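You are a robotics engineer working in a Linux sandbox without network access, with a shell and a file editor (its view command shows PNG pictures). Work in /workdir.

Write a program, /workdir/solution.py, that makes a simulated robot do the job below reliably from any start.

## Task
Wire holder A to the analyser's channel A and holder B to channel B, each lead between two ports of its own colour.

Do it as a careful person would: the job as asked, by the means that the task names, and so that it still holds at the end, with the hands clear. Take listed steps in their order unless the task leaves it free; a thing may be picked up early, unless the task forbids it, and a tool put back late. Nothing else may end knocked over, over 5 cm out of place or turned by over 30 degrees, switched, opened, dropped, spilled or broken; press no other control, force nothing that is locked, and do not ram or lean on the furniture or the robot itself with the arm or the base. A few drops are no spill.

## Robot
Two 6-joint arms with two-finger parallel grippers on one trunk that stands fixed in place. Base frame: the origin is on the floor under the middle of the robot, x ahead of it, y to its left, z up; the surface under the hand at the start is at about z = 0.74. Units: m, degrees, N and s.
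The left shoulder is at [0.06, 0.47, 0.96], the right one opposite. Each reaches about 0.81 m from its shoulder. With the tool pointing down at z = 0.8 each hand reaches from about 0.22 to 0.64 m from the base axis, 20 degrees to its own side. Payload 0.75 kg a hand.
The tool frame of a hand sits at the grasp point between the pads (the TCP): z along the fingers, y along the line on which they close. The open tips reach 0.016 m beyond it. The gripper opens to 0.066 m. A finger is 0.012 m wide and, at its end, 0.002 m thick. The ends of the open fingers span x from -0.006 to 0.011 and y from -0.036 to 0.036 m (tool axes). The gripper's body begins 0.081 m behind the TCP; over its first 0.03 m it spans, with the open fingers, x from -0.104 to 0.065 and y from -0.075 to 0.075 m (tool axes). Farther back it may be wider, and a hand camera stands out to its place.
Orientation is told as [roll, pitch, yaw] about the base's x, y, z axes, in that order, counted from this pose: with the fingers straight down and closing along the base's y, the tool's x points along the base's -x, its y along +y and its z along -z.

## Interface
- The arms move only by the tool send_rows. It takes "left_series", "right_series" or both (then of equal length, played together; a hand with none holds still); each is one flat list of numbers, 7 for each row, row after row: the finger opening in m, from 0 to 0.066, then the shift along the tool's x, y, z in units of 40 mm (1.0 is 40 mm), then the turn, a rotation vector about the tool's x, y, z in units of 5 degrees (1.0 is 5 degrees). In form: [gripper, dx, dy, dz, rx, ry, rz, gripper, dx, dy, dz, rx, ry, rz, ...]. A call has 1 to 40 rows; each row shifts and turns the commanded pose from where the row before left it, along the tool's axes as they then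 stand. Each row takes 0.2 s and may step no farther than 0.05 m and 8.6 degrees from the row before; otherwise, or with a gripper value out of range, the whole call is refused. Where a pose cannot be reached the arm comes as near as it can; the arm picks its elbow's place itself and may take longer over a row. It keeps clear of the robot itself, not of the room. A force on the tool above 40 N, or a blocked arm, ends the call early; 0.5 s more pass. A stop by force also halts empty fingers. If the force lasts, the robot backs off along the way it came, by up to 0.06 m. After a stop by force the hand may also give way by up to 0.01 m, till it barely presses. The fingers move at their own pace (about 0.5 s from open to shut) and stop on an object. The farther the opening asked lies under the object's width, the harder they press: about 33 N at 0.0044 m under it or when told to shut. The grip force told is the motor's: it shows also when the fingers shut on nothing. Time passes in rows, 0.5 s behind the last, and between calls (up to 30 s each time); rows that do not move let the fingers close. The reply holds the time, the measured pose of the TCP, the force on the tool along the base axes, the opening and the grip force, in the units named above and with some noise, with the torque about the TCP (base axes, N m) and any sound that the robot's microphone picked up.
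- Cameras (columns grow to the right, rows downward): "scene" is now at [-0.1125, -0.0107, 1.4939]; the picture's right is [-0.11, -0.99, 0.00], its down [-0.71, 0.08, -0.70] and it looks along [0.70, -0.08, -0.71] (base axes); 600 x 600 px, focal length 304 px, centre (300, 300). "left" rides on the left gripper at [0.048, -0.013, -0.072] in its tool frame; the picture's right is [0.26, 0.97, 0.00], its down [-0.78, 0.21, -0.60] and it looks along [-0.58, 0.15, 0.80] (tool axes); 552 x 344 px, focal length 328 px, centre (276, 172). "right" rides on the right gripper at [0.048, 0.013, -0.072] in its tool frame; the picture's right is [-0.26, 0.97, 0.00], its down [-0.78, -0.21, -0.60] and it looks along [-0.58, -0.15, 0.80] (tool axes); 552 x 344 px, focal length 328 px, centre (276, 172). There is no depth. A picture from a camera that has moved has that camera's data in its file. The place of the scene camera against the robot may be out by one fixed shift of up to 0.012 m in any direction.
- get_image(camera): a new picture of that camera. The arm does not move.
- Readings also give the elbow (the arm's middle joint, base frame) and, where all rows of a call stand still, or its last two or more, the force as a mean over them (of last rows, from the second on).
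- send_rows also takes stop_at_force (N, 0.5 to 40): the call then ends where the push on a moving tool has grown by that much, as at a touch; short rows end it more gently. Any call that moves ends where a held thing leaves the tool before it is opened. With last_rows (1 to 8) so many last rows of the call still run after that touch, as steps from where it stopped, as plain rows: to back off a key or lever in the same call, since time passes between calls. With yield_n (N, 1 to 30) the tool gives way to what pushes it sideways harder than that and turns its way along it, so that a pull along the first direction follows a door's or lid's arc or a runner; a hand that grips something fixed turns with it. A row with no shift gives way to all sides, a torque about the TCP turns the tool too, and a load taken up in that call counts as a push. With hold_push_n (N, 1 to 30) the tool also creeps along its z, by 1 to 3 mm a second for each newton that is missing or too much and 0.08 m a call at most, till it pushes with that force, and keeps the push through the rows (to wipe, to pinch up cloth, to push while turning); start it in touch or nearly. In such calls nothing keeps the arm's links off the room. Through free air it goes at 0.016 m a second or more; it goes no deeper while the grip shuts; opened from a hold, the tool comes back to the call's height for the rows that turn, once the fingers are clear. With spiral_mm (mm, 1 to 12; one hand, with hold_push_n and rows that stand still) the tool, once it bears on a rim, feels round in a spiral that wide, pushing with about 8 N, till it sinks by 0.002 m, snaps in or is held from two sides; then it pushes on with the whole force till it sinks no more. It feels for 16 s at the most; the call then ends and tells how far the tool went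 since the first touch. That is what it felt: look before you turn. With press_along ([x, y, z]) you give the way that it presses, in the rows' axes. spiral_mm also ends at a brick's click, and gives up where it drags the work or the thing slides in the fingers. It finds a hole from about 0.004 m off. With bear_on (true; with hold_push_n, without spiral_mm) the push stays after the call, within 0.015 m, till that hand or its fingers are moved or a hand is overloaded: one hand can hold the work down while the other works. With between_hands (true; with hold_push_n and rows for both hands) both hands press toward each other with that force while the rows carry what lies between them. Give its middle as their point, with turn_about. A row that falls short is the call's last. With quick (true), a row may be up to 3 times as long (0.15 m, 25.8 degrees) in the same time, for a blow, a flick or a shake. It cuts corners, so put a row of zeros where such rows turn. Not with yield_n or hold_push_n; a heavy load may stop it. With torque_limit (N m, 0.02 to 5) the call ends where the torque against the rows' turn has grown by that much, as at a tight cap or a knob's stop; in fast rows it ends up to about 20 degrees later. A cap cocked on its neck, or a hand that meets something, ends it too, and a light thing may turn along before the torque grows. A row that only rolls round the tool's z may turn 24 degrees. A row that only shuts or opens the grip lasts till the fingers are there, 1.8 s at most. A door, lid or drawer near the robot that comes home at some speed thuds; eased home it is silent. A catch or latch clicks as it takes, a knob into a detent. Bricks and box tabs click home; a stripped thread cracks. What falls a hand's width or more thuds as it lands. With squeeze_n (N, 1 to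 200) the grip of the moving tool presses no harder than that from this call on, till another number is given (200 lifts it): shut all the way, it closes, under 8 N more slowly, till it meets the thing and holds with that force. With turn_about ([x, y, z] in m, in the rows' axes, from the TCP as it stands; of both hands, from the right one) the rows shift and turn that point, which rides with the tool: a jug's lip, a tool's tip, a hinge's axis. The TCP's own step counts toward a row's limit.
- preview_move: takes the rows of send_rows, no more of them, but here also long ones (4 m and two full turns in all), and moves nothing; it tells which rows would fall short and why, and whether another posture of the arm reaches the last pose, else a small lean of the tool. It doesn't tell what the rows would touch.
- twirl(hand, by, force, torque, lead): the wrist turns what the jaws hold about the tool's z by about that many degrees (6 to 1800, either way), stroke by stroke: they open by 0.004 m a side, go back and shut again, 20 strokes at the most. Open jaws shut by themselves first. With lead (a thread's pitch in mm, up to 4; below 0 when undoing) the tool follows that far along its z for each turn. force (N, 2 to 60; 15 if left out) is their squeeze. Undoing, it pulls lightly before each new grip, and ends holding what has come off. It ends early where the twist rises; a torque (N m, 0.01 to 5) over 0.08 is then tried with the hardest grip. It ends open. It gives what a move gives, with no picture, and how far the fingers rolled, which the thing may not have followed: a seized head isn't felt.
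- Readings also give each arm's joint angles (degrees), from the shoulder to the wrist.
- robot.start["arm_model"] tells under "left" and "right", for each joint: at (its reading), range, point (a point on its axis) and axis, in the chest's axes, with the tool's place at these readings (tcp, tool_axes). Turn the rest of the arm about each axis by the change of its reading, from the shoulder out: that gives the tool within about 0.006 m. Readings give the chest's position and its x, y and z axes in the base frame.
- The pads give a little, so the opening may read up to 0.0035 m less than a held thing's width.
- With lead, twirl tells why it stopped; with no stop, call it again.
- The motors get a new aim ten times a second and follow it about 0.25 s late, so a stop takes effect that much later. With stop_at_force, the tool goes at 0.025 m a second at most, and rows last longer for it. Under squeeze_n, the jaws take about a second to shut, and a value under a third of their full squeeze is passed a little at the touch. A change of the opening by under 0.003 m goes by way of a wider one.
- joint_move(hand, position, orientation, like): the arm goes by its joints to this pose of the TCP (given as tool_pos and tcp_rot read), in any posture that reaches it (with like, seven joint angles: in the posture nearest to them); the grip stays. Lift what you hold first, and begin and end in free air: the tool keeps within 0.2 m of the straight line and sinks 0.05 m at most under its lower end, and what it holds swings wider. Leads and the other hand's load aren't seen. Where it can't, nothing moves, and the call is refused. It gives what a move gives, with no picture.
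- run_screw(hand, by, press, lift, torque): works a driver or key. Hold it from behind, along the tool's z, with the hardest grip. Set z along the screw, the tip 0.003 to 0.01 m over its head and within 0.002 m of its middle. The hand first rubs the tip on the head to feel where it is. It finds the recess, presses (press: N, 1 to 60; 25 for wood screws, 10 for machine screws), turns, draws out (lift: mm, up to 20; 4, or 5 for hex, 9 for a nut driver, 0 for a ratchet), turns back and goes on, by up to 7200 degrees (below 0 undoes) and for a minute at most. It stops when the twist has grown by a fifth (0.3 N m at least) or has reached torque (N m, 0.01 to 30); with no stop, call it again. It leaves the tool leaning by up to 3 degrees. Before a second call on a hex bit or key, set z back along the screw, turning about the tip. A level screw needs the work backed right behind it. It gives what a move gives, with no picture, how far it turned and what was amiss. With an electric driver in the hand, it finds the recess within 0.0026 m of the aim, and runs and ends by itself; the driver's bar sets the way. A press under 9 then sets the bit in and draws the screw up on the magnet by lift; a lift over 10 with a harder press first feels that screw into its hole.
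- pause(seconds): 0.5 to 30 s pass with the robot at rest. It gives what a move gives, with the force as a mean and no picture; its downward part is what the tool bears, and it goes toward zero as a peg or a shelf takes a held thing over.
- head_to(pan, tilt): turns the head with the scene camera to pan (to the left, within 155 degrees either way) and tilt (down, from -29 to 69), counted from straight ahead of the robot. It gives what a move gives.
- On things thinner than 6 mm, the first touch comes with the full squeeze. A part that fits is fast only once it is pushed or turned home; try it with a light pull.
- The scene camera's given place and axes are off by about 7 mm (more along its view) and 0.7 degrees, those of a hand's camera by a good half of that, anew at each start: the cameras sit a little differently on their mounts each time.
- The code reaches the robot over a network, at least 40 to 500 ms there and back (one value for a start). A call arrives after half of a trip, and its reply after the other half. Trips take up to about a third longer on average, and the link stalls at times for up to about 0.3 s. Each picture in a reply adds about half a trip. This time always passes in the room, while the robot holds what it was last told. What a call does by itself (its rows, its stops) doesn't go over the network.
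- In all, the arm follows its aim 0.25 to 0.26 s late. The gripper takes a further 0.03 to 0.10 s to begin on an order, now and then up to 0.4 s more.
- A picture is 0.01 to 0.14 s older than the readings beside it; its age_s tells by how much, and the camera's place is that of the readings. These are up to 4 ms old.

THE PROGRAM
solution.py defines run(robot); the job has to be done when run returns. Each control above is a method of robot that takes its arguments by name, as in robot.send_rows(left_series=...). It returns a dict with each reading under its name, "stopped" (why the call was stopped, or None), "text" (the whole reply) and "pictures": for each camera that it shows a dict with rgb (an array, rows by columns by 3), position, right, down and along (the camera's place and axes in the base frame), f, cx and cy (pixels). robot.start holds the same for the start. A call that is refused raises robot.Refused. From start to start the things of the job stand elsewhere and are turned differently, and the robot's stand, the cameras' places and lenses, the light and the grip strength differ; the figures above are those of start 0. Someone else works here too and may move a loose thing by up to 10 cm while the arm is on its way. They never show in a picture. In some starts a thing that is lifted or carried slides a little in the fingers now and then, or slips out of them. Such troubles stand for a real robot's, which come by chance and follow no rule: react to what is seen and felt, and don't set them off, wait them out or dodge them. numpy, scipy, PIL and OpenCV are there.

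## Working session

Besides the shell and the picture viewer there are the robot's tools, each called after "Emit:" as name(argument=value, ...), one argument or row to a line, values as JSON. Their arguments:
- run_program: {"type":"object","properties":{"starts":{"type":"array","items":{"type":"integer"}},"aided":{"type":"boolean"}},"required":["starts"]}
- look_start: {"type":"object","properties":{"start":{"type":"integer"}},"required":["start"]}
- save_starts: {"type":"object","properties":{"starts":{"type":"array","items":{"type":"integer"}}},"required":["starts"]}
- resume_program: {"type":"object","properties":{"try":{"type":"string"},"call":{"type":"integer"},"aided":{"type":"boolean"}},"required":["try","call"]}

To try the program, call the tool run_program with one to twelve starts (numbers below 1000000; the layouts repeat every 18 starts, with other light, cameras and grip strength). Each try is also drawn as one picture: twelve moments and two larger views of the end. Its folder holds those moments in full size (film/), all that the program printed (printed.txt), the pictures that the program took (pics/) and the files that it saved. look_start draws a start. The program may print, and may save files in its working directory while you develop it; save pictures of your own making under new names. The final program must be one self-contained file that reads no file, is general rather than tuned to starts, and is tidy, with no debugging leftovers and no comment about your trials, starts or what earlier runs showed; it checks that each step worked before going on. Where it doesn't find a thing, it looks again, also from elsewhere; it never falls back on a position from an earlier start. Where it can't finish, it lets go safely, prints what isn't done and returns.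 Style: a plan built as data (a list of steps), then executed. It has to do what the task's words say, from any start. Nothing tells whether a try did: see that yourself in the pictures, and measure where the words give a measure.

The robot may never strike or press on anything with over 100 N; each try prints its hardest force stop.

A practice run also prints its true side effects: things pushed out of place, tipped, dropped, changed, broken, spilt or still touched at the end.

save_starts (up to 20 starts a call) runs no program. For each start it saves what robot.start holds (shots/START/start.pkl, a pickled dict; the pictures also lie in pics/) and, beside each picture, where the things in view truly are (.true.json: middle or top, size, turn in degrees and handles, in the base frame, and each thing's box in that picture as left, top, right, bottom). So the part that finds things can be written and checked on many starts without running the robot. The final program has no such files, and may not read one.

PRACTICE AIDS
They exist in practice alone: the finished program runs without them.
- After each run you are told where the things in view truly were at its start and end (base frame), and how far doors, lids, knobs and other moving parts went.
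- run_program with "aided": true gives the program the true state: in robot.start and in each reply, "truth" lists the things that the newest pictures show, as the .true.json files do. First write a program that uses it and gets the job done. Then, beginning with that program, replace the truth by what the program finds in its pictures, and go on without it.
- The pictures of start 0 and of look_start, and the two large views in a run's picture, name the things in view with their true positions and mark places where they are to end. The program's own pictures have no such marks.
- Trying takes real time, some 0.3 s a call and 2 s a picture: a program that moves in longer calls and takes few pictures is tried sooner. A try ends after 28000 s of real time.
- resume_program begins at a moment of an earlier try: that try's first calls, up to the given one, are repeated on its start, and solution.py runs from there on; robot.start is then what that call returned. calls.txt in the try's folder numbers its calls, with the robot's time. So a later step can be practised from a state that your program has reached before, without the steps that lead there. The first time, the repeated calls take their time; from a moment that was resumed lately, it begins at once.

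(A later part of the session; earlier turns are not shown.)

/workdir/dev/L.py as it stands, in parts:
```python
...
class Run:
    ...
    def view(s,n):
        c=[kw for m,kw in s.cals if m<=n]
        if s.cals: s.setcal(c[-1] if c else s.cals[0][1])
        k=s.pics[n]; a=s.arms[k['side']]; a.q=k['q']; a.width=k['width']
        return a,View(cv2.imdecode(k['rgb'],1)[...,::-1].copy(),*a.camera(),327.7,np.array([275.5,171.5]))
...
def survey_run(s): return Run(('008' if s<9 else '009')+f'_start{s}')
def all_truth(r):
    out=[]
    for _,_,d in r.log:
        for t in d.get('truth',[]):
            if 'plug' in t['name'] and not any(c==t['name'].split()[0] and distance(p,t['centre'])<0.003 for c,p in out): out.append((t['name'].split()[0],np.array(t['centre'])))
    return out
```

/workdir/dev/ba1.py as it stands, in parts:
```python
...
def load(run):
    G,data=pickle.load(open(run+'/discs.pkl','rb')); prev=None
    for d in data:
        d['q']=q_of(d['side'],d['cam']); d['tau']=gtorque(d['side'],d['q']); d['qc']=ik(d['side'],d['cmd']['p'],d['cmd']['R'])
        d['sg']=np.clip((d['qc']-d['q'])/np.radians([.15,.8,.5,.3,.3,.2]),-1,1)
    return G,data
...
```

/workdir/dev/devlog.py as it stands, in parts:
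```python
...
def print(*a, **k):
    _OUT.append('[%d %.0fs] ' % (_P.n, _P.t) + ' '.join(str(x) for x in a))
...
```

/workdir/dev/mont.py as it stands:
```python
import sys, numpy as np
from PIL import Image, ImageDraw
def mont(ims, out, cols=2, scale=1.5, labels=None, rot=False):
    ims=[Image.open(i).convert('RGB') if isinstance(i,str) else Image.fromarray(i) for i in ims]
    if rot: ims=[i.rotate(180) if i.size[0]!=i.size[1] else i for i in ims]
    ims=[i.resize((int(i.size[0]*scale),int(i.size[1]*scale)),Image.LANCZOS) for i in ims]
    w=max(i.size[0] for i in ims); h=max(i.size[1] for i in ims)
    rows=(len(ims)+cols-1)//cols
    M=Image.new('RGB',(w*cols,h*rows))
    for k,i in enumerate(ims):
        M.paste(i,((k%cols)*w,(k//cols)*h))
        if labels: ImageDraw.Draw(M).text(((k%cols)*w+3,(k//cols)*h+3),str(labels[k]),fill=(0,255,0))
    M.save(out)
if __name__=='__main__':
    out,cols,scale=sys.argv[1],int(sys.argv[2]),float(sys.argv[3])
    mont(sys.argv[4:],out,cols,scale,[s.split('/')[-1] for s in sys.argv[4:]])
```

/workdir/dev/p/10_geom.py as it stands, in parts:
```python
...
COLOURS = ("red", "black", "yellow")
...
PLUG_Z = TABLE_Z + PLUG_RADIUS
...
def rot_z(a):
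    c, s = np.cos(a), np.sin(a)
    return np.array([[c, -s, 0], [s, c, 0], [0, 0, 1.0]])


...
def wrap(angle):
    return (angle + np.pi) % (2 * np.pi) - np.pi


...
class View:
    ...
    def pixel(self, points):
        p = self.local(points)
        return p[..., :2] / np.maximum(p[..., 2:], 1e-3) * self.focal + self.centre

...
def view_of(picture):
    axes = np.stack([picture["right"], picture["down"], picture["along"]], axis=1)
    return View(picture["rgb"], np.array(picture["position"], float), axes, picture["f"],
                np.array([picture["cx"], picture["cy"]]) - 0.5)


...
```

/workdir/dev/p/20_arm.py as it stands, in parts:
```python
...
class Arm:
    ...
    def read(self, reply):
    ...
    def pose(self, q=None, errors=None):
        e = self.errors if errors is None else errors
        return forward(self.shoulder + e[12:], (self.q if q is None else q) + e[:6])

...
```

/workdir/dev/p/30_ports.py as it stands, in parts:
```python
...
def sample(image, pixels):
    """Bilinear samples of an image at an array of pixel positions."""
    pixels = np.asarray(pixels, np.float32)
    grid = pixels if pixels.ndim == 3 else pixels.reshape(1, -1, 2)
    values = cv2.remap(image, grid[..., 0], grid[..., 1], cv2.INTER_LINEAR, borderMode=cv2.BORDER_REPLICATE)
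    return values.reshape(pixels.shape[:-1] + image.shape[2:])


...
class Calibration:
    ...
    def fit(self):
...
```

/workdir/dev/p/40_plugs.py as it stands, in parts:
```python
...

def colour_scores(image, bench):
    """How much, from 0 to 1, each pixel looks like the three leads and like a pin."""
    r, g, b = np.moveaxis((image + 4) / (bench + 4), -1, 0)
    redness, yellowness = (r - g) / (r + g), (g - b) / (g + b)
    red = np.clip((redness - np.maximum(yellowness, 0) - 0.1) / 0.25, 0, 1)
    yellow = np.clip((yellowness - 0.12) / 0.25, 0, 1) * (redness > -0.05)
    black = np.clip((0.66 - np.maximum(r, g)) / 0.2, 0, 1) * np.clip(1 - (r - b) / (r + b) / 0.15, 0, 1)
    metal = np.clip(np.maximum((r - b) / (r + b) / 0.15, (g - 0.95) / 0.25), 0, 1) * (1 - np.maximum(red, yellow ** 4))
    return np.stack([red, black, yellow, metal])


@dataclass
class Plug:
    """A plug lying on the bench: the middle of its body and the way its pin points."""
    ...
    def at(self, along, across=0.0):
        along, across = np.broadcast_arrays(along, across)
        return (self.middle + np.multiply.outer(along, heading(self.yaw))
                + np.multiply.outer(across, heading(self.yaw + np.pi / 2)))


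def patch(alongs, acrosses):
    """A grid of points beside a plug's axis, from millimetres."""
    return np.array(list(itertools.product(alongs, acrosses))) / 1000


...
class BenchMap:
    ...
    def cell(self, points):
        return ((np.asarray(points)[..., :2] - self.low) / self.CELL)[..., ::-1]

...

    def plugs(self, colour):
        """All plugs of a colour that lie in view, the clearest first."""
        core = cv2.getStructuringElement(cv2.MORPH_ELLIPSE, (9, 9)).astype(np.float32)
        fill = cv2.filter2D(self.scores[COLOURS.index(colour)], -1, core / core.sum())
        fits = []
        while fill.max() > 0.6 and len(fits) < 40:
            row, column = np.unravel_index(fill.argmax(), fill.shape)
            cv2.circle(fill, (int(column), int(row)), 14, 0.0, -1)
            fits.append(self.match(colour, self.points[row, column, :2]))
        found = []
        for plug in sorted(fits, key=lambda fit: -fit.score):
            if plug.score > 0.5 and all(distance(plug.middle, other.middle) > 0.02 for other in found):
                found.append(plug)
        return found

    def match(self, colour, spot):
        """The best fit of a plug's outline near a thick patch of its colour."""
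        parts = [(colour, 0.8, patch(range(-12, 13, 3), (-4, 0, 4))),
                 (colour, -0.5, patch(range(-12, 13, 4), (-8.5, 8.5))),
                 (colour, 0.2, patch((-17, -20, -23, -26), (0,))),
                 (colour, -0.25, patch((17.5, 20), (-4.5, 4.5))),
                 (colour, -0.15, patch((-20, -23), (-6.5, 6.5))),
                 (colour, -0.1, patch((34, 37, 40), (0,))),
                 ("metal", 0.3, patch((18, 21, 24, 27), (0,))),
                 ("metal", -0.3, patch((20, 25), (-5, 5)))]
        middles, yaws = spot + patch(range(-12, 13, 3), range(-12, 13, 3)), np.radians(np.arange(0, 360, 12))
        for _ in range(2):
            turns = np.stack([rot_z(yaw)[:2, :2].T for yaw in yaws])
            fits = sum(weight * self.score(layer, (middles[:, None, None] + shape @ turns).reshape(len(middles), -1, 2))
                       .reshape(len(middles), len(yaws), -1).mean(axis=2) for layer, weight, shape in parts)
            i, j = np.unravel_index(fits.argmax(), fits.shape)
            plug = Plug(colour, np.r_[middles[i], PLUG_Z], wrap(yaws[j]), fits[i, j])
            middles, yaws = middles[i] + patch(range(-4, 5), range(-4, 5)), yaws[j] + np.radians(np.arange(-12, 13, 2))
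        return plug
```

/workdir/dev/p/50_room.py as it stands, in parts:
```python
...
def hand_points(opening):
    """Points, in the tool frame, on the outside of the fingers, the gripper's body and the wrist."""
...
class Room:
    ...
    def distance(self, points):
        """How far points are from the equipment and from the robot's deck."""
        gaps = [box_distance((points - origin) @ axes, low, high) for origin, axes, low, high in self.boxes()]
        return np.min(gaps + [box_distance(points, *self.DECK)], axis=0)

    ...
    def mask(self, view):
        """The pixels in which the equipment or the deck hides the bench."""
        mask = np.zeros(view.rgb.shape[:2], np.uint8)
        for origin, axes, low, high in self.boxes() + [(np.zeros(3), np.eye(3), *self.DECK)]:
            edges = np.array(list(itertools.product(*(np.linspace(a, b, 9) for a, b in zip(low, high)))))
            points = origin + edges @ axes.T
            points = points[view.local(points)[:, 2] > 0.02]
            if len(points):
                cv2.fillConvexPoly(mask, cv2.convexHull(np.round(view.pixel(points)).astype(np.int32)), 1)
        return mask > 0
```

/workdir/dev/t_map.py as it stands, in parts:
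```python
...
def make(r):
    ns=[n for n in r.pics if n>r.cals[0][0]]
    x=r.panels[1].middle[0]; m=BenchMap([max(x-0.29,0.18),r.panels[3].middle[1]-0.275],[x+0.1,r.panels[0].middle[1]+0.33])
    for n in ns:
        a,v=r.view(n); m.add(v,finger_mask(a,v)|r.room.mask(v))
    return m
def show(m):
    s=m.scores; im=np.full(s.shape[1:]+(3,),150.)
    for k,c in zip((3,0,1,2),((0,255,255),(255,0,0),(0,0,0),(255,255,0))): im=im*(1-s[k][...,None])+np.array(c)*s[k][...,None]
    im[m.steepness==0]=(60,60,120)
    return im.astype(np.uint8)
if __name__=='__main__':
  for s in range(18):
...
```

```bash
cd /workdir/dev; rm -f /tmp/a.png; OMP_NUM_THREADS=1 python3 - <<'EOF'
from t_map import *
ims=[]
for s in range(18):
    if s==9: continue
    r=survey_run(s); txt=open(f'/workdir/runs/{r.path}/out.txt').read().split('\n'); mis=[l.split()[2][:5] for l in txt if 'array' in l][0]
    print(s,mis,'sh',(r.arms['left'].errors[12:]*1000).round(0),(r.arms['right'].errors[12:]*1000).round(0),'cam',(r.arms['left'].errors[6:9]*1000).round(0),(r.arms['right'].errors[6:9]*1000).round(0),r.panels[0].middle[:2].round(3), sum(' left ' in l for l in txt),sum(' right ' in l for l in txt))
    if s in (0,11): ims.append(show(make(r))[::-1,::-1].copy())
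mont(ims,'/tmp/a.png',1,1.25)
EOF
```

```text
0 0.064 sh [-2. -1. -1.] [3. 2. 1.] cam [-2.  1. -1.] [ 1. -3.  3.] [0.512 0.187] 13 12
1 0.118 sh [-1.  0.  4.] [-6.  0. -2.] cam [-8. -1.  3.] [-4. -2.  0.] [0.511 0.19 ] 12 11
2 0.062 sh [ 2. -4.  0.] [ 2. -2. -1.] cam [ 5.  1. -8.] [ 2. -0. -0.] [0.567 0.084] 8 13
3 0.070 sh [ 0.  0. -2.] [ 6.  1. -5.] cam [ 8. -1. -5.] [ 2. -3. -6.] [0.463 0.143] 10 12
4 0.050 sh [ 0.  1. -2.] [7. 4. 4.] cam [-4. -1. -2.] [ 2.  3. -6.] [0.514 0.191] 13 12
5 0.136 sh [0. 1. 2.] [-1. -0.  5.] cam [ 4.  2. -9.] [-1.  1. -7.] [0.509 0.136] 12 12
6 0.136 sh [-2. -2. -2.] [ 3.  5. -4.] cam [-2.  3.  1.] [-4. -3. -4.] [0.519 0.194] 13 12
7 0.115 sh [ 1. -2.  3.] [0. 2. 1.] cam [-0. -3.  3.] [ 9. -1. -3.] [0.507 0.191] 12 12
8 0.047 sh [-3. -0. -5.] [-4.  2.  1.] cam [-1. -4.  0.] [-1. -1.  3.] [0.462 0.238] 11 11
10 0.092 sh [-1.  1. -4.] [ 0.  1. -2.] cam [-2. -0. -1.] [ 1. -3.  6.] [0.457 0.089] 9 11
11 0.067 sh [-1. -3.  1.] [-1. -1.  1.] cam [-1.  4.  3.] [-2.  3.  7.] [0.512 0.185] 12 11
12 0.084 sh [ 1.  2. -5.] [-1. -1.  2.] cam [ 5.  2. -5.] [-2. -4. -5.] [0.459 0.238] 11 11
13 0.089 sh [-0.  2. -3.] [ 2.  1. -0.] cam [4. 1. 1.] [3. 6. 0.] [0.506 0.191] 13 12
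14 0.082 sh [-1. -2. -0.] [ 2.  1. -3.] cam [-5. -1. -2.] [ 8.  1. -7.] [0.461 0.235] 11 11
15 0.064 sh [-3.  1.  3.] [-3.  1. -2.] cam [-6.  2.  4.] [ 5.  1. -3.] [0.46  0.142] 10 11
16 0.117 sh [ 2. -4. -1.] [ 0. -3. -3.] cam [ 1. -1. -2.] [4. 0. 3.] [0.564 0.137] 10 14
17 0.080 sh [ 1.  1. -1.] [-2. -1. -0.] cam [ 6.  3. -3.] [-4. -1.  2.] [0.46 0.24] 11 11
```

View /tmp/a.png

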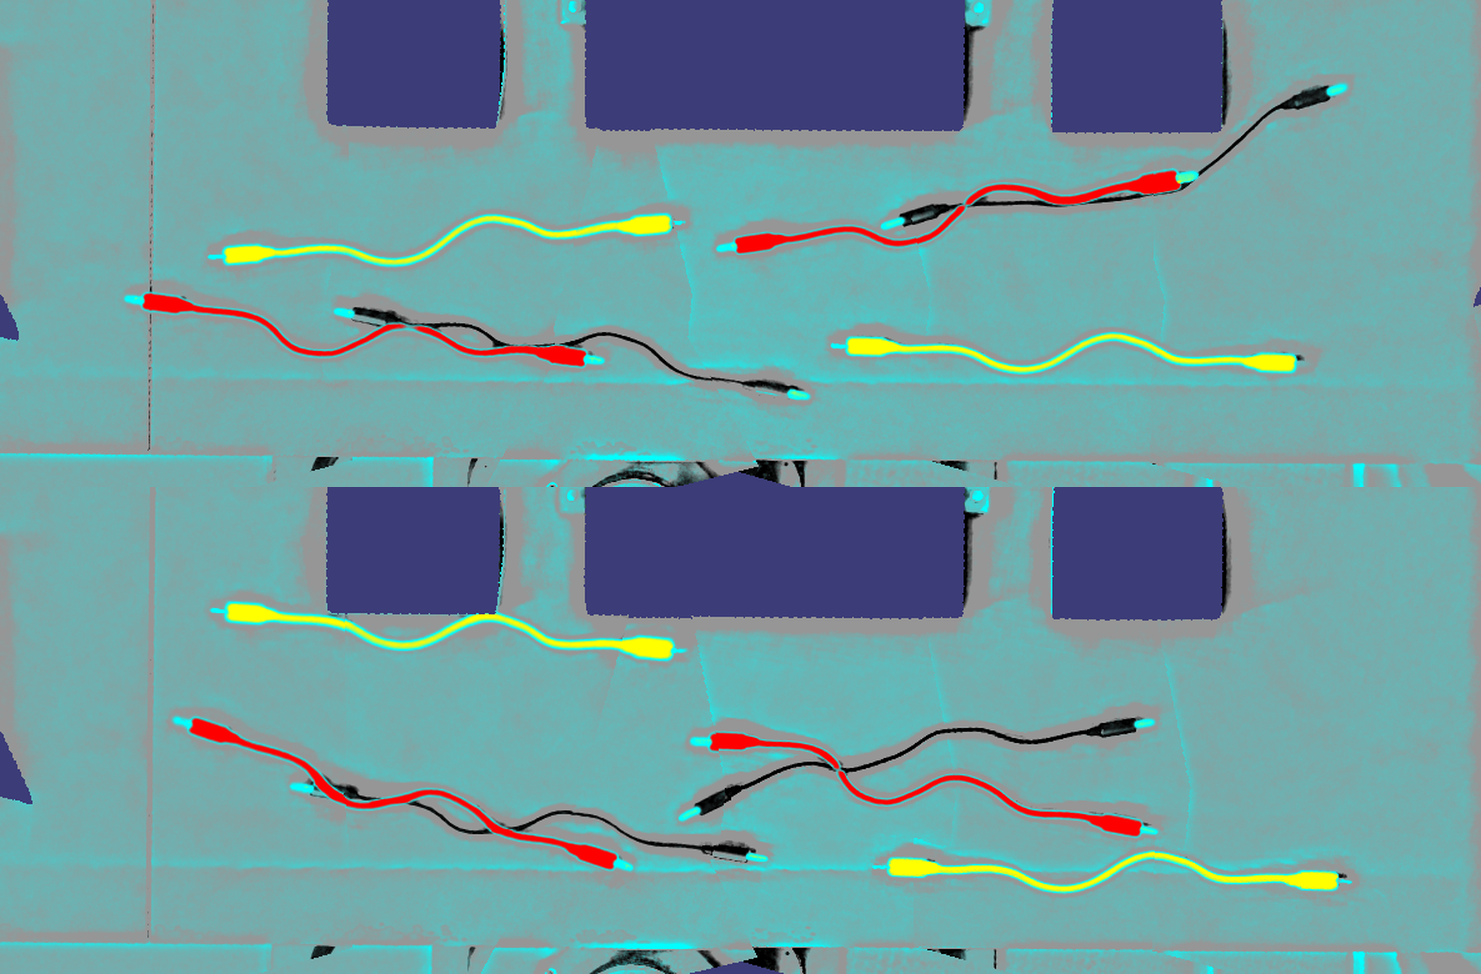

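```bash
cd /workdir/dev; python3 - <<'EOF'
s=open('p/40_plugs.py').read()
old=s[s.index("def colour_scores"):s.index("@dataclass\nclass Plug")]
new='''def ramp(values, low, high):
    return np.clip((values - low) / (high - low), 0, 1)


def colour_scores(image, bench):
    """How much, from 0 to 1, each pixel looks like the three leads and like a pin."""
    r, g, b = np.moveaxis((image + 4) / (bench + 4), -1, 0)
    redness, yellowness = (r - g) / (r + g), (g - b) / (g + b)
    red = ramp(redness - np.maximum(yellowness, 0), 0.18, 0.4)
    yellow = ramp(yellowness, 0.22, 0.45) * (redness > -0.05) * (redness < 0.3)
    warmth = (r - b) / (r + b)
    black = ramp(np.maximum(r, g), 0.72, 0.5) * ramp(warmth, 0.16, 0.06)
    metal = np.maximum(ramp(warmth, 0.04, 0.16), ramp(b, 1.08, 1.3)) * (1 - red)
    return np.stack([red, black, yellow, metal])


'''
s=s.replace(old,new)
old=s[s.index("    def plugs(self, colour):"):]
new='''    def plugs(self, colour):
        """All likely plugs of a colour that lie in view, the clearest first."""
        core = cv2.getStructuringElement(cv2.MORPH_ELLIPSE, (11, 11)).astype(np.float32)
        fill = cv2.filter2D(self.solid(colour), -1, core / core.sum())
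        fits = []
        while fill.max() > 0.55 and len(fits) < 30:
            row, column = np.unravel_index(fill.argmax(), fill.shape)
            cv2.circle(fill, (int(column), int(row)), 14, 0.0, -1)
            fits.append(self.match(colour, self.points[row, column, :2]))
        found = []
        for plug in sorted(fits, key=lambda fit: -fit.score):
            if plug.score > 0.5 and all(distance(plug.middle, other.middle) > 0.012 for other in found):
                found.append(plug)
        return found

    def solid(self, colour):
        """A colour's scores with the gleam along a black plug filled in."""
        scores = self.scores[COLOURS.index(colour)]
        if colour != "black":
            return scores
        filled = cv2.morphologyEx(scores, cv2.MORPH_CLOSE, cv2.getStructuringElement(cv2.MORPH_ELLIPSE, (9, 9)))
        return np.maximum(scores, filled * (1 - self.scores[[0, 2]].max(axis=0)))

    def match(self, colour, spot):
        """The best fit of a plug's outline near a thick patch of its colour."""
        own, metal = self.solid(colour), self.scores[-1] * (1 - self.scores[COLOURS.index(colour)])
        parts = [(own, 0.25, patch(range(-12, 13, 3), (0,))),
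                 (own, 0.55, patch(range(-12, 13, 3), (-4.5, 4.5))),
                 (own, -0.4, patch(range(-12, 13, 4), (-8.5, 8.5))),
                 (own, 0.15, patch((-17, -20, -23, -26), (0,))),
                 (own, -0.25, patch((16.5, 19), (-4.5, 4.5))),
                 (own, -0.15, patch((-17, -21), (-6.5, 6.5))),
                 (own, -0.25, patch((22, 26, 34, 38), (-1.5, 1.5))),
                 (metal, 0.25, patch((18, 21, 24, 27), (0,))),
                 (metal, -0.25, patch((20, 25), (-6, 6)))]
        middles, yaws = spot + patch(range(-12, 13, 3), range(-12, 13, 3)), np.radians(np.arange(0, 360, 12))
        for _ in range(2):
            turns = np.stack([rot_z(yaw)[:2, :2].T for yaw in yaws])
            fits = np.zeros((len(middles), len(yaws)))
            for layer, weight, shape in parts:
                cells = self.cell(middles[:, None, None] + shape @ turns).reshape(len(middles), -1, 2)
                fits += weight * sample(layer, cells).reshape(*fits.shape, -1).mean(axis=2)
            i, j = np.unravel_index(fits.argmax(), fits.shape)
            plug = Plug(colour, np.r_[middles[i], PLUG_Z], wrap(yaws[j]), fits[i, j])
            middles = middles[i] + patch(range(-4, 5), range(-4, 5))
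            yaws = yaws[j] + np.radians(np.arange(-12, 13, 2))
        return plug
'''
s=s.replace(old,new)
s=s.replace('''        own, metal = self.solid(colour), self.scores[-1] * (1 - self.scores[COLOURS.index(colour)])
''','')
s=s.replace("    def match(self, colour, spot):","    def match(self, colour, own, metal, spot):")
s=s.replace("self.match(colour, self.points[row, column, :2])","self.match(colour, own, metal, self.points[row, column, :2])")
s=s.replace("        fill = cv2.filter2D(self.solid(colour), -1,","        own, metal = self.solid(colour), self.scores[-1] * (1 - self.scores[COLOURS.index(colour)])\n        fill = cv2.filter2D(own, -1,")
open('p/40_plugs.py','w').write(s)
s=open('p/50_room.py').read()
s=s.replace('''        return mask > 0
''','''        return cv2.dilate(mask, np.ones((5, 5))) > 0
''')
open('p/50_room.py','w').write(s)
s=open('t_map.py').read()
s=s[:s.index("if __name__")].replace("max(x-0.29,0.18)","x-0.266")+'''def gauge(r):
    m=r.panels[0].middle; g=np.r_[np.round((m[:2]-[0.01,0.04])/0.05)*0.05+[0.01,0.04],m[2]]; return m-g
if __name__=='__main__':
  for s in range(18):
    if s==9: continue
    r=survey_run(s); m=make(r); T=all_truth(r); good=[];bad=[];E=[]; g=gauge(r)
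    for c in COLOURS:
        for p in m.plugs(c):
            d=min((distance(p.at(0.003)-g,t) for cc,t in T if cc==c))
            if d<0.012 or (c=='yellow' and p.score>0.9): good.append(p); E.append(d if d<0.012 else 0)
            else: bad.append(p)
    bad.sort(key=lambda p:-p.score); f=lambda p:'%s%.2f'%(p.colour[0],p.score)
    print(s,len(good),[f(p) for p in sorted(good,key=lambda p:p.score)[:3]],'err %.1f'%(max(E)*1000),len(bad),[f(p)+str(p.middle[:2].round(2)) for p in bad[:2]])
'''
open('t_map.py','w').write(s)
EOF
OMP_NUM_THREADS=1 python3 t_map.py
```

```text
0 11 ['b0.78', 'y1.05', 'b1.07'] err 5.4 6 ['y0.90[ 0.32 -0.5 ]', 'b0.78[0.35 0.21]']
1 11 ['b1.06', 'b1.08', 'b1.10'] err 3.6 4 ['y0.87[ 0.34 -0.49]', 'b0.68[0.4  0.22]']
2 12 ['y0.94', 'b1.09', 'y1.09'] err 5.2 3 ['b0.69[ 0.49 -0.26]', 'b0.67[0.45 0.23]']
3 12 ['y0.90', 'b1.08', 'y1.08'] err 4.4 3 ['r0.77[ 0.41 -0.29]', 'b0.66[ 0.36 -0.27]']
4 12 ['y0.92', 'b1.01', 'y1.05'] err 3.7 6 ['y0.83[ 0.31 -0.26]', 'r0.77[0.4  0.29]']
5 12 ['y0.99', 'b1.07', 'r1.08'] err 9.0 4 ['b0.68[0.44 0.3 ]', 'b0.67[ 0.44 -0.6 ]']
6 11 ['y1.07', 'b1.09', 'y1.13'] err 5.3 5 ['y0.88[ 0.35 -0.45]', 'b0.67[0.37 0.32]']
7 12 ['b1.00', 'y1.01', 'b1.08'] err 3.0 11 ['r0.77[ 0.45 -0.06]', 'r0.74[0.3  0.17]']
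8 12 ['y0.93', 'y1.09', 'b1.11'] err 3.2 2 ['b0.67[0.41 0.34]', 'b0.57[ 0.53 -0.21]']
10 12 ['b1.05', 'y1.08', 'b1.09'] err 3.3 6 ['y0.79[ 0.28 -0.28]', 'r0.71[ 0.34 -0.64]']
11 12 ['b0.57', 'b1.00', 'y1.02'] err 11.6 3 ['r0.77[ 0.34 -0.37]', 'r0.66[0.36 0.25]']
12 12 ['y0.95', 'y0.95', 'b1.04'] err 3.4 3 ['y0.84[ 0.22 -0.05]', 'r0.77[ 0.33 -0.19]']
13 12 ['y0.97', 'b1.05', 'b1.09'] err 2.1 3 ['b0.69[ 0.51 -0.51]', 'r0.69[ 0.27 -0.47]']
14 12 ['y0.93', 'y0.99', 'b1.06'] err 6.4 7 ['y0.81[ 0.36 -0.51]', 'r0.81[0.27 0.04]']
15 12 ['b0.90', 'y1.00', 'y1.07'] err 7.4 6 ['r0.73[ 0.43 -0.59]', 'b0.67[ 0.38 -0.09]']
16 12 ['y0.91', 'b1.09', 'y1.10'] err 2.5 4 ['b0.68[ 0.64 -0.31]', 'b0.66[ 0.51 -0.24]']
17 11 ['b1.03', 'y1.07', 'y1.08'] err 2.4 5 ['y0.89[ 0.28 -0.46]', 'b0.82[0.42 0.06]']
```

```bash
cd /workdir/dev; rm -f /tmp/a.png; OMP_NUM_THREADS=1 python3 - <<'EOF'
from L import *
import json
r=Run('006_start0'); ims=[]
def draw(v,L,S):
    im=cv2.resize(np.clip((v.rgb/255.)**0.55*255,0,255).astype(np.uint8),None,fx=S,fy=S,interpolation=cv2.INTER_CUBIC)
    p,R=L.pose(); H=hand_points(L.width)
    for h,px in zip(H,v.pixel(p+H@R.T)):
        c=(255,0,0) if h[0]<-0.05 else (0,255,0) if abs(h[1])>0.07 else (0,128,255)
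        cv2.circle(im,tuple(int(t) for t in (px+.5)*S),3,c,-1)
    return im,(v.pixel(p-R[:,2]*0.09)*S).astype(int)
for n in (109,129):
    a,v=r.view(n); L=r.arms['left']; L.read(r.log[n-2][2]); im,c=draw(v,L,2)
    ims.append(im[::-1,::-1][:520,300:900].copy())
j=json.load(open('/workdir/runs/006_start0/pics/000_scene.json')); j['rgb']=np.array(Image.open('/workdir/runs/006_start0/pics/000_scene.png').convert('RGB'))
L=r.arms['right']; L.read(r.log[0][2]); im,c=draw(view_of(j),L,4); ims.append(im[c[1]-260:c[1]+260,c[0]-250:c[0]+250].copy())
mont(ims,'/tmp/a.png',3,0.9)
EOF
```

```text
(no output)
```

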